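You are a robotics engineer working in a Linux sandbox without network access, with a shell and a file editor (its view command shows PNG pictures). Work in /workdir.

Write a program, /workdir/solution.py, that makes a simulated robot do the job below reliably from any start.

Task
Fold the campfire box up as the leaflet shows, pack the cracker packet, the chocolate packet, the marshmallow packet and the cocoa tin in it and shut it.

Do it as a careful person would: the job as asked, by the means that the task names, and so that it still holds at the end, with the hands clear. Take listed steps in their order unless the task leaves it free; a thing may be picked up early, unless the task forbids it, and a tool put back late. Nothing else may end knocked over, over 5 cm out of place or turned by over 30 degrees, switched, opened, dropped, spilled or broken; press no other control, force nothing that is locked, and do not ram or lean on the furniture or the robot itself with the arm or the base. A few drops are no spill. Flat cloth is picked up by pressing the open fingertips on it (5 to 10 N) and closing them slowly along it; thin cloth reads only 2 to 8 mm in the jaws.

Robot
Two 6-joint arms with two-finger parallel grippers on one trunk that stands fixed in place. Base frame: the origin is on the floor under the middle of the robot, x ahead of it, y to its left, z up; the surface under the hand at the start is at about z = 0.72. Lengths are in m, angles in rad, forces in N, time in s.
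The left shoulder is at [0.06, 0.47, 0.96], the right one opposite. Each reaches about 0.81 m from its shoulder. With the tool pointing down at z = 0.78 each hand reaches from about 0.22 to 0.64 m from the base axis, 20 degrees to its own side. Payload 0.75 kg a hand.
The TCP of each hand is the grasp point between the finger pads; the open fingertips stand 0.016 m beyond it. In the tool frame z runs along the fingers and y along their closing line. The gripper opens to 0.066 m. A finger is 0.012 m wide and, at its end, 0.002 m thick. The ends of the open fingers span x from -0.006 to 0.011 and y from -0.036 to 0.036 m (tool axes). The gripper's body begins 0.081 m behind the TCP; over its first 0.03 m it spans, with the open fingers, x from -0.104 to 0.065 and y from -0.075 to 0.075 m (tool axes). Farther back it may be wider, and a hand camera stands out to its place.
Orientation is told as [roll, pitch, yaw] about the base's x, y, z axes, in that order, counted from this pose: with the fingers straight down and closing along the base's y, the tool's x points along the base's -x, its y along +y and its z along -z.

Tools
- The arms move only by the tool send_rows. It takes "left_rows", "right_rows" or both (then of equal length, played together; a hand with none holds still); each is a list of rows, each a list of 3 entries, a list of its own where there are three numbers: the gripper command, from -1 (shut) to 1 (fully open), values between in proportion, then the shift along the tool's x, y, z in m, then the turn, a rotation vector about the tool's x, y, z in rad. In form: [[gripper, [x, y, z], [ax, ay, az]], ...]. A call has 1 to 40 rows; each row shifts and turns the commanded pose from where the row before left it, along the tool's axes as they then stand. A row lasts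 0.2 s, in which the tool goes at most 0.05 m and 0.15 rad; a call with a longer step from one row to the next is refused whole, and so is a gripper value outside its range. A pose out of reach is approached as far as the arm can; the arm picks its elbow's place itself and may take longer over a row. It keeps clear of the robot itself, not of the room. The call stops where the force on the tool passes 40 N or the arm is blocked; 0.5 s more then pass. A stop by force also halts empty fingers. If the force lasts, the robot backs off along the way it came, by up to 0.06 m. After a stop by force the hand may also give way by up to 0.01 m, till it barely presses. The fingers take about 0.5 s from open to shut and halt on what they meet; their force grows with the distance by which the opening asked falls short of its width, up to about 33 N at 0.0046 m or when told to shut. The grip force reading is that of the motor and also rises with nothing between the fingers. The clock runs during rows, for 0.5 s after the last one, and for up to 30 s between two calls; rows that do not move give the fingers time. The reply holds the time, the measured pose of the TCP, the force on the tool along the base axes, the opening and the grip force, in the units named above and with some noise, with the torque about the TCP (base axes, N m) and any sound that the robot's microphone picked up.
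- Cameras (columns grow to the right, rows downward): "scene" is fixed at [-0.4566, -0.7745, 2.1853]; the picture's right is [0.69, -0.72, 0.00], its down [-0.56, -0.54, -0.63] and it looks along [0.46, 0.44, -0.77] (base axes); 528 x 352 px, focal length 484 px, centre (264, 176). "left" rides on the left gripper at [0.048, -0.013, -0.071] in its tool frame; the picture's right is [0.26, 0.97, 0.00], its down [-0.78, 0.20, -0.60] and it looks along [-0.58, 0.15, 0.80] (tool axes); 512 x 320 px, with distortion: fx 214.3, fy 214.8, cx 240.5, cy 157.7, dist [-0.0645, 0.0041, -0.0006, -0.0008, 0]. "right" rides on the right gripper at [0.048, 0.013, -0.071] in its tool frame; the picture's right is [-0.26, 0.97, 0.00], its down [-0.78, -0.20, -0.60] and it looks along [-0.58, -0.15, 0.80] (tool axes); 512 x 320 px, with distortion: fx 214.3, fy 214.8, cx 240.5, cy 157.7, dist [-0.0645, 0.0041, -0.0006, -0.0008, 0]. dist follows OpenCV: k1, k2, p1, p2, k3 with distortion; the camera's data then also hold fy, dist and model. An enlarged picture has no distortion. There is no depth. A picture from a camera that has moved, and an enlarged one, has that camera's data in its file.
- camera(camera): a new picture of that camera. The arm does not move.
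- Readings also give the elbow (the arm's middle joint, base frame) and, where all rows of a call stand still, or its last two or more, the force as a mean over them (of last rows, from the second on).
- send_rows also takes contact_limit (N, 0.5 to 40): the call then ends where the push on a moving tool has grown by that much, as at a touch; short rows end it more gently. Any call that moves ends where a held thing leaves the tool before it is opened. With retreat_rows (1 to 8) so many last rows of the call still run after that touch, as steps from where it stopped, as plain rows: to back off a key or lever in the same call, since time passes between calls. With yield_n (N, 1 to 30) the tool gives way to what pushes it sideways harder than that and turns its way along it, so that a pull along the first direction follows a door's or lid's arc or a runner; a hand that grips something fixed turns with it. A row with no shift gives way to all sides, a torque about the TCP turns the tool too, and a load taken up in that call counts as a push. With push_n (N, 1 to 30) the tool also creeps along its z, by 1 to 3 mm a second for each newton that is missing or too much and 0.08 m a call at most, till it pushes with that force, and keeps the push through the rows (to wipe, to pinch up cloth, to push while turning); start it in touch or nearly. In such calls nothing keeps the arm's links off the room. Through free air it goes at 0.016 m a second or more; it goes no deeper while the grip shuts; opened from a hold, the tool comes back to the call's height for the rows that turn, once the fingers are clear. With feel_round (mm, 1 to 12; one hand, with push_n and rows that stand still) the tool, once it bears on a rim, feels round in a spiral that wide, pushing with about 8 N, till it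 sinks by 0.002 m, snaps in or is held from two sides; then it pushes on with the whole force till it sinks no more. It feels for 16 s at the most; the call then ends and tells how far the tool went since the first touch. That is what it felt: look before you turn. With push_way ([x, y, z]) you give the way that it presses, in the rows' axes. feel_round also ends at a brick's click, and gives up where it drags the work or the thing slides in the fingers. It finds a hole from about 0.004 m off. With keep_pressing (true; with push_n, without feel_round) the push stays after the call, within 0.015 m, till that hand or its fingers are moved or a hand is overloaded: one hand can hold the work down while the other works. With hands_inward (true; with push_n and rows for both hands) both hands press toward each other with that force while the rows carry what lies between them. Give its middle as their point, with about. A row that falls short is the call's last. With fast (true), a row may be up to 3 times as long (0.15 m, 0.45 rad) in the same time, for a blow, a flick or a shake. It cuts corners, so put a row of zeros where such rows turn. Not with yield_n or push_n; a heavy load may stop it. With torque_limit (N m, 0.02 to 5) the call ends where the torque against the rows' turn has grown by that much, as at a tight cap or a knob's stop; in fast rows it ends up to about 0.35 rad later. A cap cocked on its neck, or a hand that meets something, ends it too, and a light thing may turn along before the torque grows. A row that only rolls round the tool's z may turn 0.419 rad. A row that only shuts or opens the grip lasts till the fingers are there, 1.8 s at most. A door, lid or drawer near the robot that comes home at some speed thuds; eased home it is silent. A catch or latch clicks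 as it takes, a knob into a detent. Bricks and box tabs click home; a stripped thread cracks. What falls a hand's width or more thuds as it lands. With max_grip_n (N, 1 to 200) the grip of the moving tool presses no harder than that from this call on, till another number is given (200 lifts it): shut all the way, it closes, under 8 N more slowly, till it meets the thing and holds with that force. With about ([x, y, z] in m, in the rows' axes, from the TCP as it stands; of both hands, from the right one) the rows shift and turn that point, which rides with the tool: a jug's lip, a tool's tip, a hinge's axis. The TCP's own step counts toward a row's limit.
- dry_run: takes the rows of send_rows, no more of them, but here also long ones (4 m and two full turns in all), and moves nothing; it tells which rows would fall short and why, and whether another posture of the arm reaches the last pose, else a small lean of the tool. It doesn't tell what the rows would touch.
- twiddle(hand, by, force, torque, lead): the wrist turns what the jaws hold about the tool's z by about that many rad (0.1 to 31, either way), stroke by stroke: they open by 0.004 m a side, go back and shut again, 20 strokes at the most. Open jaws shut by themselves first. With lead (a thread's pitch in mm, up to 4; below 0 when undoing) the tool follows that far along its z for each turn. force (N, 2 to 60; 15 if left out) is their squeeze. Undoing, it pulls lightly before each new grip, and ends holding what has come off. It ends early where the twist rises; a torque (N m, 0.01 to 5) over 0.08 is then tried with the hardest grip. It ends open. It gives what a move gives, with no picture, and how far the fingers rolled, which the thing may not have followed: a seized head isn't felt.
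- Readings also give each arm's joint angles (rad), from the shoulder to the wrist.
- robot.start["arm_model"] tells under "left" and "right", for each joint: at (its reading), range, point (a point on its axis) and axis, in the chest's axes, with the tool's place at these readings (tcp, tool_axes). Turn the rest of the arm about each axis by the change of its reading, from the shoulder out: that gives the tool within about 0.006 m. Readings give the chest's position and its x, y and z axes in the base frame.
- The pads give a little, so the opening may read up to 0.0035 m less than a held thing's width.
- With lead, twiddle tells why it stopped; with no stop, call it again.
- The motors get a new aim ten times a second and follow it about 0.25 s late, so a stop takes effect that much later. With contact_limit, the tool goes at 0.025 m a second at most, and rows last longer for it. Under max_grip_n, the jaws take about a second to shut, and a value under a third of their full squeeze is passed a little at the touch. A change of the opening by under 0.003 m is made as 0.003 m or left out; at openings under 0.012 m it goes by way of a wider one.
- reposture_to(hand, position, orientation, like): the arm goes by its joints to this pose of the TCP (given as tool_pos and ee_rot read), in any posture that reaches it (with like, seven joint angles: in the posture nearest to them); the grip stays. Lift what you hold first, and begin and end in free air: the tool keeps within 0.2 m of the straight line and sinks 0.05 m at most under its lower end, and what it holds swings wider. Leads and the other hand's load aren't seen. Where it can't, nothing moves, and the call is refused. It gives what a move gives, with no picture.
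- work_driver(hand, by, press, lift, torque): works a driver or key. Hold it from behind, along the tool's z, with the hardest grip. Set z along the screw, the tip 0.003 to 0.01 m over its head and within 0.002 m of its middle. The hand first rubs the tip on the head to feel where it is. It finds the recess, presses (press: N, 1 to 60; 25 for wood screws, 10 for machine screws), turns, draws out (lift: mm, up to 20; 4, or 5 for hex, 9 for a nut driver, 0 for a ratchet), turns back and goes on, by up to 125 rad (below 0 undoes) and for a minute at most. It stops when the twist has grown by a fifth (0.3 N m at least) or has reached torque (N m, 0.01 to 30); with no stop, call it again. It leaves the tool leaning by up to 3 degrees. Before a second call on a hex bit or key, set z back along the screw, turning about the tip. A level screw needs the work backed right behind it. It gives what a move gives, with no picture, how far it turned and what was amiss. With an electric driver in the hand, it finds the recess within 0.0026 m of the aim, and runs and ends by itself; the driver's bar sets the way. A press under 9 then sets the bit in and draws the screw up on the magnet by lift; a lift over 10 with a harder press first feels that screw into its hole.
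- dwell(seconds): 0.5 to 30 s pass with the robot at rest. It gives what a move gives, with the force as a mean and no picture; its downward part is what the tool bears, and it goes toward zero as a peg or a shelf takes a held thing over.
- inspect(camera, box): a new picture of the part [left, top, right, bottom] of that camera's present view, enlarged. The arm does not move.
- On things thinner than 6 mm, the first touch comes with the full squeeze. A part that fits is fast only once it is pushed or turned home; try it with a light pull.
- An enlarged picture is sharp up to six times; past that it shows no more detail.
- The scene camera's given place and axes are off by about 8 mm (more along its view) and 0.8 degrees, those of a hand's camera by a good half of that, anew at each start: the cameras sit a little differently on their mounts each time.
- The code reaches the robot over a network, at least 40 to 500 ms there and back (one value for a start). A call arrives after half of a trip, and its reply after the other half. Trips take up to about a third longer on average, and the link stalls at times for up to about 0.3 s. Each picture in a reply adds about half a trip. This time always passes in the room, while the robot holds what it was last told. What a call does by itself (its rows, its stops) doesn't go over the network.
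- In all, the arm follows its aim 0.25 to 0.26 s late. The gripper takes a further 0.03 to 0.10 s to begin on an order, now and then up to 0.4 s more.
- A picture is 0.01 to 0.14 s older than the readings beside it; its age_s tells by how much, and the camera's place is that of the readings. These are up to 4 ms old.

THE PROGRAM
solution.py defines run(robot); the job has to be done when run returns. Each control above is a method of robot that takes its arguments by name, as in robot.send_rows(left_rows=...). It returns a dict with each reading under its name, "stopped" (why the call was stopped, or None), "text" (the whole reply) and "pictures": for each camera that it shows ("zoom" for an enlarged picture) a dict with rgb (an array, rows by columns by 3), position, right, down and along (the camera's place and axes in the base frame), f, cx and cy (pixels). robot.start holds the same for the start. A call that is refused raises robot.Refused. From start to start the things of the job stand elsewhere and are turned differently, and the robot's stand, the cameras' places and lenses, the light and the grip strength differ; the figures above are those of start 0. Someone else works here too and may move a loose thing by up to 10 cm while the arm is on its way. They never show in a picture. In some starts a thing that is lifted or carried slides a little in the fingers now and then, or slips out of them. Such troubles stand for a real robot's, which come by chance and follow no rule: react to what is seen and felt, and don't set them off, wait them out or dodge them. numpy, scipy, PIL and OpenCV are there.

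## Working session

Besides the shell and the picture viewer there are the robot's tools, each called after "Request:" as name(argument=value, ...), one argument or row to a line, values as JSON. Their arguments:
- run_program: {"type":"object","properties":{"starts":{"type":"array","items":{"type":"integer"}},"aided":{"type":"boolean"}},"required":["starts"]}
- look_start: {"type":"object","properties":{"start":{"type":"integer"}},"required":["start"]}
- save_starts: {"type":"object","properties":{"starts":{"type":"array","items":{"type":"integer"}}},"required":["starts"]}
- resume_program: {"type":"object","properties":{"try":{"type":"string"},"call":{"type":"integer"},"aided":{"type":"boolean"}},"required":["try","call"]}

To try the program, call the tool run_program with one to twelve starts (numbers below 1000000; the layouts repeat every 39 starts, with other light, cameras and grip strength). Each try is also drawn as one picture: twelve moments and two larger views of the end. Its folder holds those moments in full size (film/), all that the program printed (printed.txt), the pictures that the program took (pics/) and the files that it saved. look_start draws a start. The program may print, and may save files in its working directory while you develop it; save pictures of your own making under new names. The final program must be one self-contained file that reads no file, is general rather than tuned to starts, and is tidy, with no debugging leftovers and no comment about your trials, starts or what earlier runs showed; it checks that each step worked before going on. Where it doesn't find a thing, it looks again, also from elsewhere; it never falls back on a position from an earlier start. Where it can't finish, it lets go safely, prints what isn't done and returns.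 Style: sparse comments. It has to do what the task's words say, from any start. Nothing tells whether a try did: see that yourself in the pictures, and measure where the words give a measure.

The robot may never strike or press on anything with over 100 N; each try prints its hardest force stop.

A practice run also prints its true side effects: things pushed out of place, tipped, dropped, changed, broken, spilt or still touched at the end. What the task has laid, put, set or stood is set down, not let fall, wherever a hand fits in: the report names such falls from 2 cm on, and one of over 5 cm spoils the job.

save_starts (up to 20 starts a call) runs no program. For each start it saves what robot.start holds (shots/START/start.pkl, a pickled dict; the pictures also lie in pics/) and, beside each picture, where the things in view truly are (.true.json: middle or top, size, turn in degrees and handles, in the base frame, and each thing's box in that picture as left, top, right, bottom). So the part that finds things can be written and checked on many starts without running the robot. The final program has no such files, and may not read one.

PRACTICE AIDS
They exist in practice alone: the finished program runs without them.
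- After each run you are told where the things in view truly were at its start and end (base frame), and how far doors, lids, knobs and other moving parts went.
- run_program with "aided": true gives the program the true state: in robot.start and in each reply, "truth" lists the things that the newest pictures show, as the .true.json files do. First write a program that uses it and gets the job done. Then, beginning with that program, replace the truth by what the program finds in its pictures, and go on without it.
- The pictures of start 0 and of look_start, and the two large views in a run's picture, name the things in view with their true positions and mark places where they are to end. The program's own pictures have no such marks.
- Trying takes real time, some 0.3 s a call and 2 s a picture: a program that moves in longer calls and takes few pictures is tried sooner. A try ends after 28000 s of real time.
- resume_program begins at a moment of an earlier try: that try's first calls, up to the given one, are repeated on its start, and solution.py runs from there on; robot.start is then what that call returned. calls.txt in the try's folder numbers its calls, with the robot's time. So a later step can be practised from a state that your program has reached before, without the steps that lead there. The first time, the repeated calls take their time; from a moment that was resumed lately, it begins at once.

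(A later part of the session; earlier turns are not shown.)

```bash
cd /workdir; cat src/j_job.py
```

```text
class Folder(Scout):
    def station(self, y):
        return np.array([0.395, y * self.lidward, 0 if self.lidward > 0 else np.pi])

    def stance(self, kind, crease, alongs, poses, arms=None, hindrance=lambda stance: 0):
        options = []
        for arm in arms or self.arms.values():
            for along in alongs:
                for lean in (0, 8, -8, 16, -16, 24, -24, 32, -32):
                    for flip in (1, -1):
                        stance = kind(self, arm, crease, along, lean, flip)
                        wrist = abs(arm.solve(*stance.pose(0, 0, 0, 0)[:2])[5])
                        cost = 0.002 * abs(lean) + 0.004 * wrist + 0.0002 * abs(along - alongs[0]) + 0.02 * (arm not in self.out)
                        options.append((cost, arm, poses(stance), stance))
        return roomiest(options, hindrance)

    def lever(self, crease):
        width, alongs, top, _ = FOLDS[kind_of(crease)]
        card = self.obstacles(crease, *children(crease))

        def poses(lever):
            lever.plan(width, self.world.angle(crease), top)
            return lever.outline()

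        return self.stance(Lever, crease, alongs, poses, None, lambda lever: crowding(lever.outline(), card))

    def fold(self, crease, enough, station):
        width, _, top, torque = FOLDS[kind_of(crease)]
        world, angles, drift, ease, spare, before = self.world, [self.world.angle(crease)], 0.003, 0, 0, -np.inf
        self.shift(station, 2)
        for squeeze in (12, 14, 10, 16) * 5:
            lever = self.lever(crease)
            arm = lever.arm
            self.alone(arm)
            self.travel(arm, *lever.pose(lever.heel, 30 if max(angles) < 5 else 62, 0, 66)[:3], clear=0.07)
            if not self.sighted(arm, crease, angles, drift):
                continue
            angle = world.angle(crease)
            angles, drift = [angle], 0.004
            if angle > enough:
                return
            if self.shift(station, 2):
                continue
            spare, before = (spare + 2) % 6 if angle < min(before + 2, 45) else spare, angle
            try:
                lever.plan(width, angle, top, ease, spare)
                lever.go(lever.pose(lever.heel, 30 if angle < 5 else 55, 0, 66), step=0.02)
                likely, drift = lever.work(torque, squeeze), 0.008
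            except Stopped:
                self.withdraw(arm, 66)
                likely, drift, ease = max(angle, 0.6 * (lever.reached - 5)), 0.02, (ease + 2) % 6
            angles = [likely, *np.arange(max(0, angle - 4), likely + 15, 12)]
            world.expect(crease, likely)
            if kind_of(crease) == 'side' and likely > 70:
                for ear in children(crease):
                    world.expect(ear, *((-26, 13) if likely > 85 else (0, 4)))
        raise Failed(f'cannot fold {crease}')

    def shift(self, goal, slack=1):
        """Slides the box to the goal by one of its standing sides; True if it had to."""
        world = self.world
        for attempt in range(7):
            start = world['box']
            way = np.r_[goal[:2] - start[:2], wrap(goal[2] - start[2])]
            if (np.abs(way) < np.multiply((0.008, 0.015, 0.04), 1 + 0.2 * attempt if attempt else slack)).all():
                return attempt > 0
            options, standing = [], [side for side in SIDES if world.angle(side) > 45]
            arms, z = [self.front_arm] * (world.angle('back') > 20), 33 if min(map(world.angle, standing), default=0) > 60 else 26
            if not standing and abs(DRAG_X - start[0]) > 0.05:
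                self.drag(np.array([DRAG_X - start[0], 0, 0]))
                continue
            for side in standing:
                for part in (1, 0.6, 0.3):
                    with suppress(Failed):
                        poses = lambda s: pinch(s, z)[:2] + [carried(pinch(s, z)[-1], start, way * part * t) for t in (0.5, 1)]
                        card = self.obstacles(side, *children(side))
                        options.append((self.stance(Stance, side, FOLDS['side'][1], poses, arms, lambda s: crowding(pinch(s, z)[1:2], card)), part))
                        break
            if not options:
                return attempt > 0
            s, part = max(options, key=lambda option: option[1] - abs(option[0].lean) / 200)
            self.alone(s.arm)
            self.travel(s.arm, *pinch(s, z)[0][:3], clear=0.07)
            if not self.sighted(s.arm, drift=0.005):
                continue
            start, way, held = world['box'], way * part + start - world['box'], pinch(s, z)[-1]
            # A leaning side springs back on release and shoves the box inward.
            far = way + s.frame()[1] * 0.0007 * z * max(0, np.tan(rad(90 - world.angle(('side', s.way[0])))))
            with suppress(Stopped):
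                s.go(*pinch(s, z), step=0.012, max_grip_n=20)
                s.go(*[carried(raised(held, 0.002), start, far * t) for t in np.linspace(0, 1, 6)], carried(held, start, far), step=0.012)
            world.guess('box', start + np.r_[(s.arm.pose()[0] - carried(held, start, far)[0])[:2], 0] + way, 0.006)
            self.unpinch(s, z)
            self.sighted(s.arm, drift=0.008)
        return True

    def drag(self, way):
        """Slides the flat blank under the fingertips."""
        world = self.world
        arm = self.arms[HANDS[int(world.point(0, 40)[1] < 0)]]
        self.alone(arm)
        self.hold(arm, [(0, 40)], [], way)
        self.lift_off(arm)
        world.guess('box', world['box'] + 0.8 * way, 0.004)
        self.park(arm)
        self.sighted(None, drift=0.012)

    def unpinch(self, s, *how):
        with suppress(Slipped):
            s.go(pinch(s, *how)[-1])
        s.go(*pinch(s, *how)[::-1], step=0.012, max_grip_n=200)

    def attitude(self, arm, paths, hindrance):
        """The best of the paths that paths(R) lists for tool axes R."""
        out, options = unit((paths(DOWN_AXES)[0][0][0] - arm.kin.S) * [1, 1, 0]), []
        for lean, swing in [(0, 0)] + [(lean, swing) for lean in (12, 23, 33, 40) for swing in (0, 35, -35, 70, -70)]:
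            for spin in range(-135, 136, 45):
                for k, path in enumerate(paths(tilted(rz(rad(swing)) @ out, lean, rz(rad(spin)) @ -out))):
                    options.append((0.001 * lean + 0.0001 * abs(spin) + 0.01 * k, arm, path[::max(1, len(path) // 3)], path))
        return roomiest(options, hindrance)

    def hold(self, arm, spots, work, way=FREE):
        """Pins the box to the table with shut fingertips, out of the way of the other hand's poses, and moves it so far."""
        card = self.obstacles()
        (p, R, _), _ = self.attitude(arm, lambda R: [[(self.world.point(*spot, 4) + d, R, -1) for d in (0, way)] for spot in spots],
                                     lambda path: crowding(path, card) + meeting(path[0], work))
        self.travel(arm, p + UP * 0.01, R, -1, 0.085)
        self.go({arm: [(p, R, -1, -UP * 16), (p + way,)]}, 0.005)

    def lift_off(self, arm):
        self.go({arm: [(*arm.pose(), None, FREE), (arm.pose()[0] + UP * 0.02,)]}, 0.01)

    def clamp(self, arm, side, alongs, avoid):
        """Pinches a side upright and presses it on the table."""
        card = self.obstacles(side)
        s = self.stance(Stance, side, alongs, lambda s: pinch(s, 20, 8)[:2] + pinch(s, 20)[-1:], [arm],
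                        lambda s: 2 * max(0, 0.09 - clearance(pinch(s, 20)[-1], avoid)) + crowding(pinch(s, 20, 8)[1::4], card))
        self.travel(arm, *pinch(s, 20, 8)[0][:3], 0.075)
        if self.sighted(arm, side, [self.world.angle(side)], 0.005):
            s.go(*pinch(s, 20, 8), s.pose(0, 20, 0, 0, 0, push=(0, -12)), step=0.01, max_grip_n=200)
            return s

    def tuck(self, ear):
        side, end = ear[1], -1 if ear[0] == 'front ear' else 1
        arm, other = (self.lid_arm, self.front_arm)[::end]
        at = lambda a, z=48: self.world.point(side * (91.5 - 36 * cs(a)[1] + 11 * cs(a)[0]),
                                              end * (83.3 + 36 * cs(a)[0] + 11 * cs(a)[1]), z)
        self.alone(other)
        s = self.clamp(other, ('side', side), [-end * y for y in (55, 40, 25)], np.linspace(at(165), at(165, 220), 8))
        if s is None:
            return
        held, card = (*other.pose(), -1), self.obstacles(ear, ('side', side))
        sweep = [at(a) for a in (*np.linspace(self.world.angle(ear) - 30, 170, 15), 170, 140)] + [at(130, 85)]
        path = self.attitude(arm, lambda R: [[(p + 0.016 * R[:, 2], R, -1) for p in sweep]],
                             lambda path: meeting(held, path[7::3]) + crowding(path[::3], card))
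        self.travel(arm, *path[0], 0.075)
        self.go({arm: path[1:-2]}, 0.008)
        self.go({arm: path[-2:]}, 0.01)
        self.world.expect(ear, 90, 8)
        self.park(arm)
        self.unpinch(s, 20, 8)

    def roll_in(self):
        """The toe lifts the front; then the heel rolls the inner wall over the ears while the toe backs the front wall."""
        world, arm = self.world, self.front_arm
        flat, curled = world.angle('front') < 25, world.angle('top') + world.angle('inner') > 50
        if flat:
            self.fold('top', 7, self.station(-0.01))

        def lift(s):
            spots = [(u, 3.5) for u in (118, 106, 97)] + [profile((84, a)) for a in (9, 20, 34, 48, 62, 76, 88)]
            return [s.pose(u, z, -44, 66, 1) for u, z in (spots if flat else [(75, 25)] + [profile((38, a)) for a in (40, 60, 75, 84)])]

        def roll(s):
            """Of two creases in a row the softer takes all the fold, unless the push is close to the first."""
            path = [s.pose(*profile((78, a)), -43, 20) for a in (32, 48, 62, 76)]
            for top, inner, tilt, r, toe in ((0, 0, -40, 19, 18), (18, 6, -35, 15, 18), (40, 8, -30, 13, 18), (58, 9, -25, 12, 18),
                                             (72, 10, -20, 12, 16), (80, 12, -15, 14, 14), (80, 22, -12, 24, 11), (82, 28, -8, 30, 7),
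                                             (84, 36, -5, 30, 3)):
                u, z = profile((49.9, 91), (6.8, top), (r, inner))
                push = np.multiply(cs(181 + top + inner), 7 * (r < 18))
                path.append(s.pose(u, z, tilt, max(20, (toe - u) / cs(tilt)[0]), push=push))
            return path

        low = lambda s: [s.pose(3, z, 0, 37, 1) for z in (75, 50, 13)]
        s = self.stance(Stance, 'front', [0], lambda s: (lift(s) + roll(s))[::3] + low(s), [arm])
        self.park(arm)
        self.hold(self.lid_arm, [(0, 30), (0, 45)], roll(s)[6::2] + lift(s)[-1:] + low(s))
        standing = world.angle('front') > 80
        self.travel(arm, *(low if standing else lift)(s)[0][:3], 0.06)
        self.confirm(arm)
        self.trace({arm: [s.pose(9, z, 0, 43, 1) for z in (60, 45)] if standing else lift(s)}, max_grip_n=200)
        if not curled:
            s.go(*[s.pose(*profile((84, a)), -44, 66, 1) for a in (70, 50, 35)], s.pose(150, 60, -44, 66, 1),
                 s.pose(110, 50, -43, 26), step=0.015)
        if not standing:
            self.trace({arm: roll(s)[10 * curled:]})
        self.seat_tabs(s)
        self.lift_off(self.lid_arm)
        self.park(self.lid_arm)

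    def seat_tabs(self, s):
        """Pinches the double wall shut, lifting the tabs if they drag on the base, and draws them down into their slots."""
        arm, lag, steps = s.arm, 0, [(31, 32), (25, 28), (19, 24), (14, 24), (13, 0)]

        def draw(pull):
            u, z, _ = s.finger(1)
            with suppress(Slipped):
                s.go(s.pose(u, z + np.sign(pull + 1), 0, arm.opening, 1, 0, (0, pull)))

        for left in (2, 1, 0):
            for z, opening in steps:
                with suppress(Slipped):
                    s.go(s.pose(3, z - lag, 0, arm.opening, 1, arm.asked()))
                lag = np.clip(lag + 0.7 * (s.finger(1)[1] - z), 0, 12)
                with suppress(Slipped):
                    self.grip(arm, opening)
            for pull in (0, 4, 8, 12):
                if arm.opening > 10.5:
                    draw(pull)
                    with suppress(Slipped):
                        self.grip(arm, 0)
            if arm.opening <= 10.5 or not left:
                break
            draw(0)
            with suppress(Slipped):
                self.grip(arm, 26)
            lag, steps = 0, steps[-3:]
        for pull in (0, -6, -12, -18, -22, 0):
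            draw(pull)
        u, z, _ = s.finger(0)
        s.go(s.pose(u, z + 3, 0, 34, 0), s.pose(u, 85, 0, 34, 0))

    def latch(self):
        """Presses the front wall's top down, so that its tabs click into the slots."""
        world, arm = self.world, self.front_arm
        top = lambda z: world.point(0, -81.5, z)
        R = self.attitude(arm, lambda R: [[(top(70), R, -1)]],
                          lambda path: abs(path[0][1][:, 0] @ world.way(1, 0)) + path[0][1][2, 2] + 1)[0][1]
        self.travel(arm, top(68), R, -1, 0.07)
        self.confirm(arm)
        self.trace({arm: [(top(z), R, -1) for z in (64, 60)]})
        for press in (0, 8, 16, 23):
            self.go({arm: [(top(54), R, -1, -UP * press)]}, 0.005)
        self.lift_off(arm)

    def steady(self, avoid):
        """Bears on the front wall's top from outside, clear of the lid's swing."""
        pose = lambda s, z, push=(0, 0): s.pose(-3.5, z, -38, 0, 0, push=push)
        s = self.stance(Stance, 'front', [0, 25, -25], lambda s: [pose(s, 70), pose(s, 52)], [self.front_arm],
                        lambda s: crowding([pose(s, 52)], avoid))
        self.travel(s.arm, *pose(s, 68)[:3], 0.075)
        self.confirm(s.arm)
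        self.trace({s.arm: [pose(s, 63), pose(s, 58)]})
        s.go(pose(s, 52), pose(s, 52, (-2, -12)))
        return s

    def raise_lid(self):
        """Lifts the lid by its flap, so that the back wall takes a set and stays off the table."""
        flap = self.world.angle('flap')

        def grasp(s, back, r, opening):
            return s.pose(*profile((212.9, back), (r, flap), proud=0), min(back + flap - 90, 21), opening, 0)

        poses = lambda s: [grasp(s, 0, 62, 34), grasp(s, 0, 27, 34), grasp(s, 25, 27, 0), grasp(s, 72, 27, 0)]
        s = self.stance(Stance, 'back', [0, 30, -30], poses, [self.lid_arm])
        self.travel(s.arm, *poses(s)[0][:3], 0.06)
        self.confirm(s.arm)
        s.go(*poses(s)[:2], step=0.01)
        self.grip(s.arm, 0, 12)
        with suppress(Slipped):
            s.go(*[grasp(s, back, 27, 0) for back in (10, 20, 30, 40, 50, 61, 72, 60, 48, 38)], step=0.015)
        s.go(grasp(s, 33, 30, 50), grasp(s, 33, 70, 50), step=0.015, max_grip_n=200)

    def lay_lid(self, holder):
        """The shut tips crease the back wall upright; then the heel lays the lid over, till the toe backs the wall."""

        def sweep(s):
            path = [s.pose(*(profile((213, back), proud=0) - np.multiply(cs(69), 35)).clip(10), -44, 0) for back in (8, 16, 25, 35, 45, 57, 69)]
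            path += [s.pose(u, z, -50, opening) for u, z, opening in ((48, 150, 35), (38, 120, 66), (31, 95, 66), (58, 55, 0), (58, 18, 0))]
            path += [s.pose(*profile((45, back)), -50, 0, push=np.multiply(cs(back + 90), 3)) for back in (20, 34, 48, 62, 76, 88)]
            path += [s.pose(10, 75, -44, 30), s.pose(5, 104, -44, 66)]
            return path + [s.pose(*profile((50, 90.5), (min(56, 43 / cs(lid)[1]), lid)), -44, 66) for lid in (6, 15, 25, 35, 43, 50, 56, 60)]

        s = self.stance(Stance, 'back', [0], lambda s: sweep(s)[::2] + [s.pose(-45, 62, -44, 66)], [self.lid_arm])
        self.travel(s.arm, *s.pose(265, 40, -44, 0)[:3], 0.19)
        self.trace({s.arm: sweep(s)}, limit=17)
        self.trace({holder.arm: [holder.pose(u, z, -38, 0, 0) for u, z in ((-3.5, 54), (-3.5, 59), (4, 63), (30, 70))]})
        holder.go(holder.pose(70, 85, -38, 40, 0), step=0.015)
        self.trace({s.arm: [s.pose(-45, z, -44, 66) for z in (75, 73, 73)]})
        return s

    def tuck_flap(self, s):
        """One fingertip bends the flap in and draws it down behind the front wall, while the other hand backs the box."""
        world, arm = self.world, self.front_arm
        heel = lambda lid, push=0: s.pose(-45.5, 53 + 45.5 * np.tan(rad(90 - lid)), -44, 66, push=(-push, 0))

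        def tip(t, lid, flap, push=0, off=0):
            return t.pose(*profile((50, 90), (162.9, lid), (28, flap), proud=2.5 + off), 25, 0, 0,
                          push=np.multiply(cs(180 + lid + flap), push))

        for crease, angle in (('back', 89), ('lid', 66)):
            world.expect(crease, angle, 3)
        self.confirm(arm, 0.005)
        self.trace({s.arm: [heel(66)] * 2})
        rest = world.angle('flap')
        t = self.stance(Stance, 'back', [0, 20, -20], lambda t: [tip(t, 66, rest, 0, 25), tip(t, 80, 98), tip(t, 75, 0)], [arm])
        t.go(t.pose(-245, 135, 25, 0, 0), tip(t, 66, rest, 0, 22), step=0.02)
        steps = [(66 + 3.5 * f, rest + (106 - rest) * f, 4.5 * f) for f in (0, 0.3, 0.6, 0.85, 1, 1)]
        steps += [(lid, 177 - lid, 4.5) for lid in (72, 75, 77.5, 80)] + [(80, 97, 0)]
        self.trace({arm: [tip(t, *step) for step in steps], s.arm: [heel(lid - 1, push) for lid, _, push in steps]})
        t.go(tip(t, 79, 97, 0, 12), t.pose(-178, 105, 25, 0, 0), t.pose(-148, 100, 25, 0, 0), step=0.012)
        self.trace({arm: [t.pose(-148, z, 25, 0, 0) for z in (75, 61, 56, 54.5)]})
        self.withdraw(s.arm, 0, 0.04)
        self.take(self.robot.dwell(seconds=10))
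        self.lift_off(arm)


def pinch(s, z, out=14):
    """Poses that come down astride a standing wall, even one that leans out, and shut on it upright."""
    return [s.pose(out * t, height, 0, (30 + 2 * out) * t, 0) for t, height in ((1, 75), (1, z), (0.7, z), (0.4, z), (0.1, z), (0, z))]


def raised(pose, by):
    return (pose[0] + UP * by, *pose[1:])


def profile(*legs, proud=1.5):
    """Where a run of (length, fold) panels ends on the card's outer face, as u and z from its first crease."""
    end, angle = np.array([0, 1.5]), 0
    for length, fold in legs:
        angle += fold
        end = end + np.multiply(cs(angle), length)
    return end + np.multiply(cs(angle - 90), proud)


def crowding(poses, points):
    least = min(clearance(pose, points) for pose in poses)
    return 30 * max(0, 0.009 - least) + (least < 0.001)


def meeting(pose, others):
    least = min((gap(pose, other) for other in others), default=1)
    return 5 * max(0, 0.03 - least) + 60 * max(0, 0.008 - least)


def carried(pose, place, way):
    """The pose, moved along with a thing at this place that goes this way (x, y, yaw)."""
    centre, turn = np.r_[place[:2], 0], rz(way[2])
    return (centre + turn @ (pose[0] - centre) + np.r_[way[:2], 0], turn @ pose[1], *pose[2:])


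def kind_of(crease):
    return crease[0] if isinstance(crease, tuple) else crease


def children(crease):
    return [name for name, panel in PANELS.items() if panel[1] == crease]


DRAG_X = 0.405
SIDES, FRONT, LID = (('side', -1), ('side', 1)), ('front', 'top', 'inner'), ('back', 'lid', 'flap')
FOLDS = {'top': (54.4, (0,), 26, 0), 'side': (50.2, (0, 30, -30, 55, -55), 139, 0.47),
         'wing': (42, (235, 260, 210), 150, 0), 'flap': (42, (0, 30, -30), 108, 0)}
```

```bash
cd /workdir; cat src/m_job.py src/z_run.py src/h_lever.py
```

```text
class Job(Packer):
    def make_room(self):
        world = self.world
        start, sides, middle = world['box'], self.station(-0.115), self.station(-0.01)
        start[2] = sides[2] + wrap(start[2] - sides[2])
        blank = lambda places: cKDTree(np.vstack([edge_points(pose_panels(place, ()))[::3, :2] for place in places]))
        keep_off = [(blank([*np.linspace(start, sides, 12), (DRAG_X, *start[1:])]), 0.02),
                    (blank(np.linspace(sides, middle, 6)), 0.05)]
        for _ in range(3):
            for name in ITEMS:
                self.clear_away(name, keep_off)

    def raise_sides(self):
        sides, station = sorted(SIDES, key=lambda side: self.world.way(side[1], 0)[0]), self.station(-0.115)

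        def awkwardness(side):
            try:
                return abs(self.lever(side).lean) + 10 * sides.index(side)
            except Failed:
                return np.inf

        self.shift(station, 2)
        self.fold(min(sides, key=awkwardness), 50, station)
        for side in sides:
            self.fold(side, 83, station)

    def tuck_ears(self):
        for end, kind in ((-1, 'front ear'), (1, 'back ear')):
            ears = [(kind, -1), (kind, 1)]
            for _ in range(4):
                for ear in ears:
                    if self.world.angle(ear) < 45:
                        self.shift(self.station(-0.01), 2)
                        self.tuck(ear)
                view = self.overlook(end)
                self.world.follow(view, 0.003, least=0.7)
                for ear in ears:
                    if not self.vacant(view, ear, 0.4, **{kind: -4}):
                        self.world.expect(ear, 0, 15)
                if all(self.world.angle(ear) > 45 for ear in ears):
                    break
            else:
                raise Failed(f'a {kind} stands out')

    def front_stands(self):
        world, view = self.world, self.overlook(-1)
        standing, sprung = (90, 82, 98), [(3, 5, 8), (37, 3, 11), (52, 25, 25), (52, 50, 35), (52, 35, 60)]
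        world.choose(self.whole_box(), 'box', [partial(world.suppose, FRONT, state, 7, drift)
                                               for state in (standing, *sprung) for drift in (0.004, 0.02)])
        world.suppose(FRONT, standing, 2)
        if self.vacant(view, 'front', 0.65, front=50):
            return True
        if not world.follow(view, 0.005, FRONT, sprung, 7):
            world.suppose(FRONT, (52, 40, 50), 12)
        return False

    def lock_front(self):
        for _ in range(4):
            if not (self.clicks and self.world.angle('front') > 80):
                self.shift(self.station(-0.01), 2)
                try:
                    self.roll_in()
                except Stopped:
                    self.let_go()
            if self.front_stands():
                self.latch()
                if self.clicks:
                    return self.world.suppose(FRONT, (90, 90, 89), 0)
                self.front_stands()
        raise Failed('the tabs do not click home')

    def crease_lid(self):
        self.fold('flap', 48, self.station(-0.01))
        for side in (-1, 1):
            self.fold(('wing', side), 88, self.station(-0.01))

    def fill(self):
        world, station = self.world, self.station(-0.01)
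        self.shift(station)
        for name in SLOTS:
            self.pack(name, station)
        self.park_all()
        view = self.whole_box()
        if world.follow(view, 0.003):
            self.take_stock(view)
        if not all(self.packed(name, 2) for name in SLOTS):
            raise Failed('the things do not lie clear of the lid')

    def is_shut(self):
        world, flap = self.world, min(self.world.angle('flap'), 60)
        states = [(89, 92, 87)] + [(*state, flap) for state in ((0, 0), (14, 0), (35, 8), (52, 25), (52, 42), (72, 52), (85, 70))]
        seen = lambda view: any(world.follow(view, drift, LID, states, 6, 0.88) for drift in (0.004, 0.025))
        fold = lambda: world.angle('back') + world.angle('lid')
        self.park_all()
        sure = seen(self.whole_box())
        if not sure or fold() > 150:
            sure |= seen(self.look_from(*self.lookouts(world.point(0, -150))[0]))
            self.park_all()
        if not sure:
            raise Failed('cannot make out the lid')
        return fold() > 174

    def shut(self):
        world = self.world
        if self.is_shut():
            return
        self.shift(self.station(-0.01), 2)
        self.park_all()
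        others = [name for name in PANELS if name not in ('lid', 'flap')]
        holder = self.steady(np.vstack([self.obstacles(*others, back=90, lid=angle) for angle in range(30, 66, 5)]))
        if world.angle('back') < 8:
            self.raise_lid()
        self.tuck_flap(self.lay_lid(holder))
        if not self.is_shut():
            raise Failed('the lid does not stay shut')

    def let_go(self):
        """Takes both hands off the work."""
        for arm in list(self.out):
            with suppress(Failed):
                self.grip(arm, arm.opening + 10)
            with suppress(Failed):
                self.withdraw(arm)
        for arm in list(self.out) * 2:
            with suppress(Failed):
                if arm in self.out:
                    self.park(arm)

    def attempt(self, step):
        """Tries a step up to four times; gives what went wrong the last time, if anything."""
        for _ in range(4):
            try:
                return step(self)
            except Exception as error:
                trouble = error
                if not isinstance(error, Failed): import traceback; print(traceback.format_exc())  # dev
                print('NOTE trouble', step.__name__, repr(error))  # dev
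            self.let_go()
            with suppress(Failed):
                self.sighted(None, drift=0.008)
        return trouble


STEPS = {'finding the things': Job.survey, 'making room': Job.make_room, 'raising the sides': Job.raise_sides,
         'turning the ears in': Job.tuck_ears, 'locking the front wall': Job.lock_front,
         'creasing the wings and the flap': Job.crease_lid, 'packing': Job.fill, 'shutting the lid': Job.shut}
def run(robot):
    job = Job(robot)
    for done, step in enumerate(STEPS.values()):
        trouble = job.attempt(step)
        if trouble:
            print(f'Stopped: {trouble}. Not done: {", ".join(list(STEPS)[done:])}.')
            return
    print('The box is folded, packed and shut.')
def tilted(toward, degrees, x):
    """Tool axes with the fingers pointing down and by so much toward a level direction."""
    c, s = cs(degrees)
    return frame(toward * s - UP * c, x)


def roomiest(options, hindrance=lambda choice: 0, worst=np.inf):
    """Of (cost, arm, poses, choice) options, the choice that leaves its arm room at the least cost and hindrance."""
    best = -worst, None
    for cost, arm, poses, choice in sorted(options, key=lambda option: option[0]):
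        if 0.12 - cost <= best[0]:
            break
        room = min(arm.room(poses), 0.12)
        if room > 0 and room - cost > best[0]:
            best = max(best, (room - cost - hindrance(choice), choice), key=lambda m: m[0])
    if best[1] is None:
        raise Failed('no pose within reach')
    return best[1]


class Stance:
    """A hand's poses in a plane across a crease: u (mm) toward the flat panel's free edge, z up from the table.

    The heel is the finger on the crease's inner side, the toe the outer one; roll (degrees) lifts the toe."""

    def __init__(self, rig, arm, crease, along, lean, flip):
        self.rig, self.arm, self.lean, self.flip = rig, arm, lean, flip
        _, _, at, self.way = PANELS[crease]
        self.at = at * [1000, 1000, 0] + np.abs(self.way[[1, 0, 2]]) * along
        self.load = 0

    def frame(self):
        out = self.rig.world.way(*self.way)
        return self.rig.world.point(*self.at), out, np.cross(out, UP)

    def pose(self, u, z, roll, opening, finger=-1, grip=None, push=(0, 0)):
        origin, out, axis = self.frame()
        turn = rv(axis * rad(roll))
        z += 1 + 5 * abs(cs(self.lean)[1]) * cs(roll)[0]
        tip = origin + (out * u + UP * z - finger * turn @ out * opening / 2) / 1000
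        return (tip, turn @ tilted(axis, self.lean, axis * self.flip), jaws(opening if grip is None else grip),
                out * push[0] + UP * (push[1] - self.load))

    def finger(self, which=-1):
        """Where the heel (-1) or the toe (1) is now, as u, z and roll."""
        origin, out, _ = self.frame()
        p, R = self.arm.pose()
        across = R[:, 1] * np.sign(R[:, 1] @ out)
        tip = (p - origin) * 1000 + which * across * self.arm.opening / 2
        roll = np.degrees(np.arctan2(across[2], across @ out))
        return tip @ out, tip[2] - 1 - 5 * abs(R[2, 0]), roll

    def go(self, *points, press=None, step=0.006, **options):
        self.rig.go({self.arm: points}, step, 0.06, **options)
        if press:
            self.load = float(np.clip(self.load + 0.4 * (press - self.arm.force[2]), 0.6 * press, 1.35 * press))


class Lever(Stance):
    """Folds a panel with one hand: the heel pins the parent panel while the toe takes the free edge up and over."""

    def plan(self, width, rest, top, ease=0, spare=0):
        self.width, self.rest, self.top, self.reached = width, rest, top, 0
        self.heel = np.clip(width * cs(rest)[0] + 1.5 * cs(rest)[1] - 62.5 + spare + 2 * (width < 45), -width - 4, -8)
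        self.press = 23 - ease if rest < 5 else 21 - ease / 2 if rest > 60 else 18
        self.most = min(top, 34) if rest < 5 else min(top, 38, np.degrees(np.arcsin(min(1, 0.64 * width / -self.heel))))

    def outline(self):
        return [self.pose(self.heel, z, roll, opening) for z, roll, opening in
                ((55, 0, 66), (3, -3, 66), (3, self.most / 2, 58), (3, self.most, 20), (3, self.most, 66))]

    def seat(self):
        """On a flat panel the toe lands on the table first, and the hand rolls till the heel takes the load over."""
        flat = self.rest < 5
        self.roll = -3.8 if flat else 0
        self.aim = self.heel
        for z in [self.width * cs(self.rest)[1] + 10] * (5 <= self.rest < 50) + [9]:
            self.go(self.pose(self.aim, z, self.roll, 66))
            self.aim += self.heel - self.finger()[0]
        self.go(self.pose(self.aim, 3, self.roll, 66))
        self.load = self.press - 7 * flat
        for _ in range(7):
            self.go(self.pose(self.aim, 3, self.roll, 66), press=self.press)
            twist = (self.arm.torque - np.cross(TIP * self.arm.pose()[1][:, 2], self.arm.force)) @ self.frame()[2]
            if flat and twist > -0.1:
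                self.roll += 0.7
            elif abs(self.arm.force[2] - self.press) < 5:
                break

    def move(self, roll, opening):
        before, was = self.roll, self.arm.opening
        self.roll = roll
        self.go(*[self.pose(self.aim, 3, before + (roll - before) * t, was + (opening - was) * t, grip=self.arm.asked())
                  for t in (0.5, 1)], press=self.press)

    def prise(self, squeeze):
        """The edge sticks on the toe's pad and is carried up by the roll, till it is steep enough to slide."""
        flat = self.rest < 5
        for _ in range(4):
            opening = self.arm.opening
            self.move(self.roll, opening - 4 * (self.arm.squeeze < 6))
            self.rig.grip(self.arm, opening - 7.5, squeeze)
            if self.arm.opening > opening - 4.5 and self.arm.squeeze > squeeze - 2:
                break
        for roll in np.unique(np.minimum((10, 19, 27, 38), self.most)):
            opening = self.arm.opening
            self.move(roll, opening - 1)
            slant = np.degrees(np.arcsin(cs(self.rest)[1] - self.heel * cs(roll)[1] / self.width))
            self.reached = roll + slant
            if slant > 33:
                return True
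            self.rig.grip(self.arm, max(12, self.arm.opening - 7), squeeze if roll < 19 else min(squeeze, 11))
            if flat and self.arm.opening < opening - 7.5:
                break

    def push(self):
        """The edge slides along the pad, and the closing toe lays the panel over."""
        start = max(self.rest, self.reached)
        for angle in np.linspace(start, self.top, max(0, int((self.top - start) / 11 + 2)))[1:]:
            h, roll = -self.finger()[0], np.clip(angle - 58, min(self.roll, 20), self.most)
            c, s = cs(angle - roll)
            edge, tip = self.width * c + 1.5 * s + h * cs(roll)[0], (h * cs(angle)[1] + 1.5 * cs(angle)[0] + 1.5) / s
            opening = np.clip(edge if c > 0.05 else min(edge, tip), max(12, self.arm.opening - 11), 66)
            self.move(roll, min(opening, self.arm.opening))
            try:
                self.rig.grip(self.arm, min(opening, self.arm.asked()), 14)
            except Slipped:
                if angle < 120:
                    raise
                break
            self.reached = angle
            if opening < 12.5 or self.arm.opening > opening + 1 and angle > 120:
                break

    def flatten(self, torque):
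        """The toe alone bears down on the panel."""
        for self.roll in (30, 22, 16, 14):
            u, z, _ = self.finger(1)
            self.go(self.pose(u - 2, z - 3, self.roll, self.arm.opening, 1, self.arm.asked(), (-2, 0)),
                    press=np.clip(1000 * torque / -u, 19, 25))

    def work(self, torque, squeeze):
        """Card springs back, so the panel is laid far over and held till its crease takes a set; gives the likely rest."""
        self.seat()
        if self.rest >= 33 or self.prise(squeeze if self.rest < 5 else 9):
            self.push()
            if self.finger(1)[0] < -0.3 * self.width:
                if torque:
                    self.flatten(torque)
                self.rig.take(self.rig.robot.dwell(seconds=20))
                self.reached = 163
        self.let_go()
        return max(self.rest, 0.6 * (self.reached - 12))

    def let_go(self):
        """A tip that is lifted at a slant can take the card with it, so the hand rolls back first."""
        heel, opening, self.load = self.finger()[0], self.arm.opening, 9
        self.go(*[self.pose(heel, 3, self.roll, d) for d in np.linspace(opening, 66, int((66 - opening) / 5) + 2)],
                *[self.pose(heel, 3, roll, 66) for roll in np.linspace(self.roll, min(self.roll, 14), 4)[1:]], step=0.01)
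        heel, self.load, self.roll = self.finger()[0], 0, min(self.roll, 14)
        self.go(self.pose(heel, 3, self.roll, 66), self.pose(heel + 4, 25, self.roll, 66), step=0.01)
```

```bash
cd /workdir; cat src/f_arm.py src/g_rig.py src/i_scout.py
```

```text
@lru_cache(None)
def hand_shape(opening_mm):
    """The hand as boxes [low, high] in tool axes from the fingertips, and as points."""
    boxes = [[-20, -76, -118, 20, 76, -88], [38, -14, -112, 66, 14, -82], [-116, -26, -158, -38, 26, -108],
             [-42, -40, -216, 42, 40, -118]]
    half = opening_mm / 2
    for near, far, x0, x1, thick in ((0, 8, -4, 10, 5), (8, 20, -11, 13, 10), (20, 45, -20, 20, 20), (45, 88, -28, 28, 26)):
        boxes += [[x0, half, -far, x1, half + thick, -near], [x0, -half - thick, -far, x1, -half, -near]]
    boxes = np.array(boxes, float).reshape(-1, 2, 3) / 1000 - (TIP_X, 0, 0)
    grids = [np.meshgrid(*[np.linspace(a, b, int((b - a) / 0.025) + 2) for a, b in zip(*box)]) for box in boxes]
    return boxes, np.vstack([np.stack(grid, -1).reshape(-1, 3) for grid in grids])


def hand_points(p, R, grip):
    return hand_shape(round(33 * (grip + 1) / 4) * 4)[1] @ R.T + p


def clearance(pose, points):
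    p, R, grip = pose[:3]
    boxes, local = hand_shape(round(33 * (grip + 1) / 4) * 4)[0], ((points - p) @ R)[:, None]
    return np.linalg.norm(np.maximum(boxes[:, 0] - local, local - boxes[:, 1]).clip(0), axis=2).min(initial=1)


def gap(one, other):
    return min(clearance(one, hand_points(*other[:3])), clearance(other, hand_points(*one[:3])))


def jaws(mm):
    return float(np.clip(mm / 33 - 1, -1, 1))


FREE = np.zeros(3)


class Arm:
    """Turns paths of (tip, axes, grip, push) into rows, leading the soft joints by their sag, friction and load."""

    def __init__(self, name, start, world):
        self.name, self.world = name, world
        self.side = 1 if name == 'left' else -1
        self.sign = np.array([-1, 1, 1, -1, 1, -1.0]) if name == 'left' else np.ones(6)
        self.kin = world.kin[name] = Kin(np.add(start['chest position'], [0.06, 0.47 * self.side, 0]))
        self.way, self.grip = np.zeros(6), 1.0
        self.read(start)
        self.sync(self.q + self.lead(self.q, FREE))

    def read(self, reply):
        value = lambda key: np.array(reply[f'{self.name}_{key}'], float)
        R = Rotation.from_euler('xyz', value('ee_rot')).as_matrix() @ DOWN_AXES
        self.q = self.kin.ik(value('tool_pos') + TIP * R[:, 2], R, value('joint angles')[[0, 1, 3, 4, 5, 6]] * self.sign)
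        self.force, self.torque = value('ft_force'), value('torque')
        self.opening, self.squeeze = 1000 * float(value('opening')), float(value('finger_force'))

    def asked(self):
        return 33 * (self.grip + 1)

    def lead(self, q, push):
        motion, weight = self.kin.levers(q)
        friction = np.abs(weight - motion @ push / 20) * [0, 27, 23, 0, 0, 0] + [2.5, 1, 2, 3, 3, 3]
        return (weight * [0, -38, -37, -30, -65, 0] + self.way * friction) / 1000 + motion @ push / STIFFNESS

    def sync(self, command):
        self.command, self.aim, self.push = command, self.q.copy(), FREE
        self.bias = command - self.q - self.lead(self.q, FREE)

    def pose(self, q=None):
        return self.kin.true(self.q if q is None else q, self.world[self.name])

    def solve(self, p, R, near=None):
        return self.kin.solve(p, R, self.world[self.name], near)

    def room(self, poses):
        """The least room, in rad, to the joint limits, the straight wrist and the robot's own platform."""
        least, q = 1, None
        for p, R, grip, *_ in poses:
            q, points = self.solve(p, R, q), hand_points(p, R, grip)
            platform = np.maximum(points[:, 0] - 0.183, points[:, 2] - 0.85).min()
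            least = min(least, (q - LOW).min(), (HIGH - q).min(), HIGH[1] - 0.04 - q[1], q[4] - 0.25, 10 * platform)
            if least <= 0:
                break
        return least

    def path(self, waypoints, step, turn):
        last, out = (*self.pose(self.aim), self.grip, self.push), []
        for point in waypoints:
            new = [old if value is None else value for old, value in zip(last, (*point, None, None, None))]
            shift, spin, more = new[0] - last[0], rotvec(last[1].T @ new[1]), new[3] - last[3]
            count = int(max(np.linalg.norm(v) / most for v, most in ((shift, step), (spin, turn), (more, 4)))) + 1
            out += [(last[0] + shift * t, last[1] @ rv(spin * t), new[2], last[3] + more * t)
                    for t in np.arange(1, count + 1) / count]
            last = new
        return out

    def rows(self, path):
        rows = []
        for p, R, grip, push in path:
            q = self.solve(p, R, self.aim)
            loading = self.kin.levers(q)[0] @ (push - self.push) / STIFFNESS
            self.way = np.clip(self.way + (q - self.aim + 0.3 * loading) / 0.002, -1, 1)
            self.aim, self.push, self.grip, self.bias = q, push, grip, 0.7 * self.bias
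            goal = q + self.lead(q, push) + self.bias
            shift, spin = self.step(goal)
            over = max(np.linalg.norm(shift) / 0.047, np.linalg.norm(spin) / 0.14)
            if over > 1:
                goal = self.command + (goal - self.command) / over
                shift, spin = self.step(goal)
            self.command = goal
            rows.append([float(grip), shift.tolist(), spin.tolist()])
        return rows

    def step(self, goal):
        (p0, R0), (p1, R1) = self.kin.fk(self.command), self.kin.fk(goal)
        return R0.T @ (p1 - p0 - TIP * (R1[:, 2] - R0[:, 2])), rotvec(R0.T @ R1)
class Stopped(Failed):
    pass


class Slipped(Stopped):
    pass


class Rig:
    def __init__(self, robot):
        self.robot, self.world, self.reply = robot, World(), robot.start
        self.arms = {hand: Arm(hand, robot.start, self.world) for hand in HANDS}
        self.gain = {camera: np.ones(3) for camera in (None, *HANDS)}
        self.scene = View(robot.start['pictures']['scene'], self.gain[None])
        self.unsure, self.out, self.clicks = set(self.arms.values()), set(), 0

    def take(self, reply):
        self.reply = reply
        self.clicks += reply['text'].partition('heard:')[2].split('\n')[0].count('click')
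        for arm in self.arms.values():
            arm.read(reply)

    def other(self, arm):
        return self.arms[HANDS[arm.name == 'left']]

    def vet(self, paths):
        for k in range(len(next(iter(paths.values()))) - 1, -1, -2):
            poses = [paths[hand][k][:3] if hand in paths else (*arm.pose(), arm.grip) for hand, arm in self.arms.items()]
            if gap(*poses) < 0.003:
                raise Failed('the hands would meet')
        for hand, path in paths.items():
            q = self.arms[hand].aim
            for p, R, _, _ in path:
                q = self.arms[hand].solve(p, R, q)
                if (q < LOW).any() or (q > HIGH).any():
                    raise Failed(f'the {hand} arm cannot reach that far')

    def go(self, moves, step=0.03, turn=0.09, **options):
        """Plays {arm: waypoints}; a waypoint is (tip, axes, grip, push), where None or nothing keeps the last."""
        paths = {arm.name: arm.path(points, step, turn) for arm, points in moves.items()}
        count = max(map(len, paths.values()))
        paths = {hand: path + path[-1:] * (count - len(path)) for hand, path in paths.items()}
        self.vet(paths)
        for first in range(0, count, 40):
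            self.send(moves, {f'{hand}_rows': self.arms[hand].rows(path[first:first + 40]) for hand, path in paths.items()}, options)

    def send(self, arms, rows, options):
        try:
            self.take(self.robot.send_rows(**rows, **options))
            trouble = self.reply['stopped'] or ('out of reach' in self.reply['text'] and 'out of reach')
        except self.robot.Refused as refusal:
            trouble = str(refusal)
        if trouble:
            for arm in arms:
                arm.sync(arm.q.copy())
            self.unsure |= set(arms)
            if 'held thing' not in trouble:
                raise Stopped(trouble)
            for arm in set(self.arms.values()) - set(arms):
                self.bear_down(arm)
            raise Slipped(trouble)

    def bear_down(self, arm):
        """A hand that holds the box down gives way at the other's stop, so its push is built up again."""
        for _ in range(4):
            if arm.push[2] < -8 and arm.force[2] < 1 - arm.push[2]:
                self.unsure.add(arm)
                self.go({arm: [(arm.pose(arm.aim)[0] - UP * 0.003,)]})

    def grip(self, arm, opening, most=200):
        arm.grip = jaws(opening)
        self.send([arm], {f'{arm.name}_rows': [[arm.grip, [0, 0, 0], [0, 0, 0]]]}, {'max_grip_n': most})

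    def trace(self, moves, most=0.012, persist=True, limit=np.inf, **options):
        """Goes through the poses one by one, leading each arm by as much as its load holds it back."""
        lead = dict.fromkeys(moves, FREE)
        for poses in zip(*moves.values()):
            with suppress(*[Slipped] * persist):
                self.go({arm: [(pose[0] + lead[arm], *pose[1:])] for arm, pose in zip(moves, poses)}, 0.008, **options)
            for arm, pose in zip(moves, poses):
                lead[arm] = np.clip(lead[arm] + 0.7 * (pose[0] - arm.pose()[0]), -most, most)
                if np.linalg.norm(arm.force) > limit:
                    raise Stopped('something is in the way')

    def reset(self, arm):
        """Makes the commanded pose known again; the hand has to be in free air."""
        p, R = arm.kin.fk(arm.q)
        q = arm.q
        with suppress(self.robot.Refused):
            self.take(self.robot.reposture_to(hand=arm.name, position=(p - TIP * R[:, 2]).tolist(),
                                              orientation=Rotation.from_matrix(R @ DOWN_AXES).as_euler('xyz').tolist(),
                                              like=np.insert(q * arm.sign, 2, 0).tolist()))
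            arm.way = np.clip(arm.way + (arm.q - q) / 0.002, -1, 1)
            arm.sync(q)
            self.unsure.discard(arm)

    def above(self, arm, p, R, grip, clear):
        p = p + UP * max(0, TABLE + clear - hand_points(p, R, grip)[:, 2].min())
        inward = unit((arm.kin.S - p) * [1, 1, 0])
        options = [p + inward * d for d in (0, 0.02, 0.04, 0.07, 0.1)]
        return max(options, key=lambda o: min(arm.room([(o, R, grip)]), 0.05))

    def travel(self, arm, p, R, grip=None, clear=0.11):
        """Up till the hand clears this height, over by the joints, and down."""
        grip = arm.grip if grip is None else grip
        self.out.add(arm)
        here, axes = arm.pose(arm.aim)
        points = [(self.above(arm, here, axes, arm.grip, clear), axes, None, FREE)]
        if arm in self.unsure:
            self.go({arm: points})
            self.reset(arm)
        for aside in (0, 0.08, 0.16, None):
            if aside is None:
                raise Failed('no way past the other hand')
            route, via = list(points), self.above(arm, p + (0, aside * arm.side, 0), R, grip, clear)
            a, b = arm.solve(*points[0][:2], arm.aim), arm.solve(via, R)
            for q in np.linspace(a, b, int(np.abs(b - a).max() / 0.07) + 2)[1:]:
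                tip, axes = arm.pose(q)
                route.append((tip + UP * max(0, TABLE + clear - hand_points(tip, axes, grip)[:, 2].min()), axes, grip))
            route += [(self.above(arm, p, R, grip, clear), R), (p, R)]
            other = self.other(arm)
            if min(gap(pose, (*other.pose(), other.grip)) for pose in arm.path(route, 0.04, 0.12)[2:]) > 0.008:
                break
        self.go({arm: route}, 0.04, 0.12)
        if np.linalg.norm(arm.pose()[0] - p) > 0.009:
            self.reset(arm)
            self.go({arm: [(p + UP * 0.01, R), (p, R)]}, 0.01)

    def parking(self, arm):
        """A pose off the work where the arm hides the least of the table from the scene camera."""
        spots = np.mgrid[0.27:0.58:0.05, -0.4:0.41:0.05, TABLE:TABLE + 0.1].reshape(3, -1).T
        rays, options = unit(spots - self.scene.eye), []
        for x, y, z in ((0.32, 0.47, 0.93), (0.3, 0.58, 0.93), (0.45, 0.55, 0.93), (0.52, 0.53, 0.93), (0.07, 0.2, 0.95)):
            p = np.array([x, y * arm.side, z])
            out = unit((p - arm.kin.S) * [1, 1, 0])
            R = frame(out * 0.3 - UP, -out)
            joints = np.vstack([arm.kin.chain(arm.solve(p, R))[2][1:4], p]) - self.scene.eye
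            links = np.vstack([np.linspace(a, b, 8) for a, b in zip(joints, joints[1:])])
            hidden = np.linalg.norm(np.cross(links[:, None], rays), axis=2).min(0) < 0.06
            options.append((hidden @ (0.5 - np.abs(spots[:, 1])) + 0.5 * (x < 0.2) + x, p, R))
        return min(options, key=lambda o: o[0])[1:]

    def park(self, arm, clear=0.11):
        self.travel(arm, *self.parking(arm), None, clear)
        self.out.discard(arm)

    def park_all(self):
        for arm in [arm for arm in self.arms.values() if arm in self.out]:
            self.park(arm)

    def alone(self, arm):
        if self.other(arm) in self.out:
            self.park(self.other(arm))

    def withdraw(self, arm, wider=0, by=0.05):
        p, R = arm.pose()
        self.go({arm: [(p, R, jaws(arm.opening + wider), FREE), (p + unit(UP - 2 * R[:, 2]) * by,)]}, 0.015)

    def look(self, arm):
        picture, mount = self.robot.camera(camera=arm.name)['pictures'][arm.name], self.world.mount
        view = View(picture, self.gain[arm.name], arm.name, arm.q)
        if arm.name not in mount:
            offset, turn, misfit = find_mount(view, *arm.kin.fk(arm.q), arm.opening / 1000)
            if misfit > 0.8:
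                return None
            mount[arm.name] = offset, turn
        fingers = hand_shape(round(arm.opening))[0][4:] + (TIP_X, 0, 0)
        view.mask([np.maximum(corners(box), (-1, -1, -0.07)) for box in fingers], mount[arm.name])
        return view

    def overview(self, centre, radius):
        camera = self.world.camera(self.scene)
        uv, r = self.scene.project(centre, camera), radius * self.scene.f / np.linalg.norm(centre - camera[0])
        size = np.array(self.scene.rgb.shape[1::-1])
        box = np.r_[np.clip(uv - r, 0, size - 20), np.clip(uv + r, 20, size)].astype(int).tolist()
        view = View(self.robot.inspect(camera='scene', box=box)['pictures']['zoom'], self.gain[None])
        cube = corners([[-0.04] * 3, [0.04] * 3])
        for arm in self.arms.values():
            (p, R), joints = arm.pose(), arm.kin.chain(arm.q)[2][1:4]
            view.mask([np.vstack([a + cube, b + cube]) for a, b in zip(joints, joints[1:])]
                      + [corners(box) @ R.T + p for box in hand_shape(round(arm.opening))[0]], self.world.camera(view))
        return view
class Scout(Rig):
    def survey(self):
        world = self.world
        self.out = set(self.arms.values())
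        self.locate('box')
        self.balance(self.whole_box())
        self.lidward = 1 if world.way(0, 1)[1] > 0 else -1
        self.lid_arm, self.front_arm = [self.arms[hand] for hand in HANDS[::self.lidward]]
        for arm in self.arms.values():
            self.calibrate(arm)
            view = self.look_from(*self.lookouts(np.array([0.4, 0.45 * arm.side]))[0], clear=0.15)
            for name in ITEMS:
                if view and not world[name].any():
                    world.find(view, name)
            self.park(arm)
        world.see(self.whole_box())
        self.locate('leaflet', *[name for name in ITEMS if not world[name].any()])

    def calibrate(self, arm):
        """Views of the blank from several attitudes tell the errors of the arm and its camera."""
        good = 0
        for yaw, lean, height in ((0, 15, 0.15), (70, 0, 0.11), (-60, 25, 0.11), (0, 0, 0.08), (35, 30, 0.09)):
            options = []
            for y in range(0, 200, 40):
                spot = self.world.point(0, 140 + y if arm is self.lid_arm else -y) + UP * height
                spot[0] = np.clip(spot[0], 0.33, 0.43)
                out = unit((spot - arm.kin.S) * [1, 1, 0])
                for more in (0, 12, -12):
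                    pose = spot, tilted(out, lean + more, rz(rad(yaw)) @ -out), 1
                    options.append((y / 4000 + abs(more) / 500, arm, [pose], pose))
            self.travel(arm, *roomiest(options), clear=0.07)
            view = self.look(arm)
            if view and self.world.see(view):
                good += 1
                self.balance(view, 1 / good)
        if good < 3:
            raise Failed(f'the {arm.name} camera does not make out the blank')

    def balance(self, view, weight=1.0):
        """Takes the camera's colour cast from how the flat card shows."""
        points = np.array([self.world.point(x, y) for x in range(-70, 71, 10) for y in range(-170, 290, 10)])
        rgb = sample(view.rgb, view.project(points, self.world.camera(view)))
        red, blue, _ = hues(rgb[looks_like('box', rgb)])
        if len(red) > 50:
            self.gain[view.hand] *= np.exp(weight * np.array([0.22 - np.median(red), 0, -0.32 - np.median(blue)]))
        print('NOTE gain', view.hand, len(red), self.gain[view.hand].round(2))  # dev

    def lookouts(self, place):
        """Arms and poses for a view from above, those that show this place best first."""
        options = [(arm, np.array([x, y * arm.side, 1.0]), R, 1) for arm in self.arms.values()
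                   for x, y, R in ((0.24, 0.4, DOWN_AXES), (0.38, 0.44, DOWN_AXES), (0.54, 0.38, DOWN_AXES),
                                   (0.25, 0.18, ry(0.15) @ DOWN_AXES), (0.44, 0.2, DOWN_AXES))]
        return sorted(options, key=lambda o: np.linalg.norm(o[1][:2] + (0.12, 0) - place[:2]))

    def look_from(self, arm, *pose, clear=0.27):
        self.alone(arm)
        self.travel(arm, *pose, clear=clear)
        return self.look(arm)

    def whole_box(self):
        return self.overview(self.world.point(0, 75), 0.33)

    def locate(self, *things):
        """Looks with the scene camera, and for what that doesn't show with the hands' cameras."""
        world = self.world
        self.park_all()
        view = self.overview(np.array([0.4, 0, TABLE]), 0.45 if things == ('box',) else 0.6)
        missing = [thing for thing in things if not world.find(view, thing)]
        if things == ('box',) and not missing:
            world.see(self.whole_box())
        last = missing[-1] in world.at and world[missing[-1]].any() if missing else False
        for lookout in self.lookouts(world[missing[-1]] if last else np.array([0.5, 0.0])):
            if not missing:
                return
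            view = self.look_from(*lookout)
            missing = [thing for thing in missing if view is None or not world.find(view, thing)]
        if set(missing) - {'leaflet'}:
            raise Failed('cannot find the ' + ', '.join(missing))

    def sighted(self, arm, crease=None, angles=(None,), drift=0.003):
        """Looks for the box with the hand's camera, then the scene's; False if it is not where the hand was sent for."""
        world, expected, creases = self.world, self.world['box'], [crease] * (crease is not None)
        for look in (lambda: self.look(arm), self.whole_box)[arm is None:]:
            view = look()
            for spread, least in ((drift, 0.88), (0.02, 0.85), (0.04, 0.8)):
                if world.choose(view, 'box', [partial(world.suppose, creases, [a], 6, spread) for a in angles], least):
                    if view.hand and spread > 0.01 and world.refutes(self.whole_box()):
                        break
                    return (np.abs(world['box'] - expected) < (0.015, 0.015, 0.08)).all()
        self.locate('box')
        return False

    def confirm(self, arm, drift=0.003):
        if not self.sighted(arm, drift=drift):
            raise Failed('the box has moved')

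    def overlook(self, end):
        """A view along the box from above its front (-1) or its back (1)."""
        arm, way = (self.lid_arm, self.front_arm)[end < 0], self.world.way(0, -end)
        poses = [(lean, (self.world.point(0, end * (125 - 2 * lean), 170), tilted(way, lean, -way), -1)) for lean in (0, -10, 10, 20)]
        return self.look_from(arm, *roomiest([(abs(lean) / 500, arm, [pose], pose) for lean, pose in poses]), clear=0.12)

    def vacant(self, view, panel, most, **angles):
        """Whether at most this share of card shows where the panel would be if the creases stood at these angles."""
        world, camera = self.world, self.world.camera(view)
        folds = [rad(angles.get(kind_of(crease), world.angle(crease))) for crease in CREASES]
        solid, p, R = dict(zip(PANELS, pose_panels(world['box'], folds)))[panel]
        uv = view.project(np.vstack([solid.points * k + solid.points.mean(0) * (1 - k) for k in (0.9, 0.7, 0.4)]) @ R.T + p, camera)
        near = [covered(world.solids('box'), camera[0], view.rays(uv + d, camera)) for d in product((-3, 3), repeat=2)]
        rgb = sample(view.rgb, uv)[~np.any(near, 0)]
        print('NOTE vacant', panel, (rgb.max(1) > 32).sum(), looks_like('table', rgb).sum(), looks_like('box', rgb).sum())  # dev
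        return looks_like('box', rgb).sum() <= most * (rgb.max(1) > 32).sum()

    def obstacles(self, *but, **angles):
        """Points on all that stands up from the table."""
        world = self.world
        folds = [rad(angles.get(crease, world.angle(crease))) for crease in CREASES]
        solids = [*zip(PANELS, pose_panels(world['box'], folds)), *[(name, *world.solids(name)) for name in ITEMS]]
        points = np.vstack([edge_points([solid for name, solid in solids if name not in but]), world.leaflet])
        return points[points[:, 2] > TABLE + 0.012]
```

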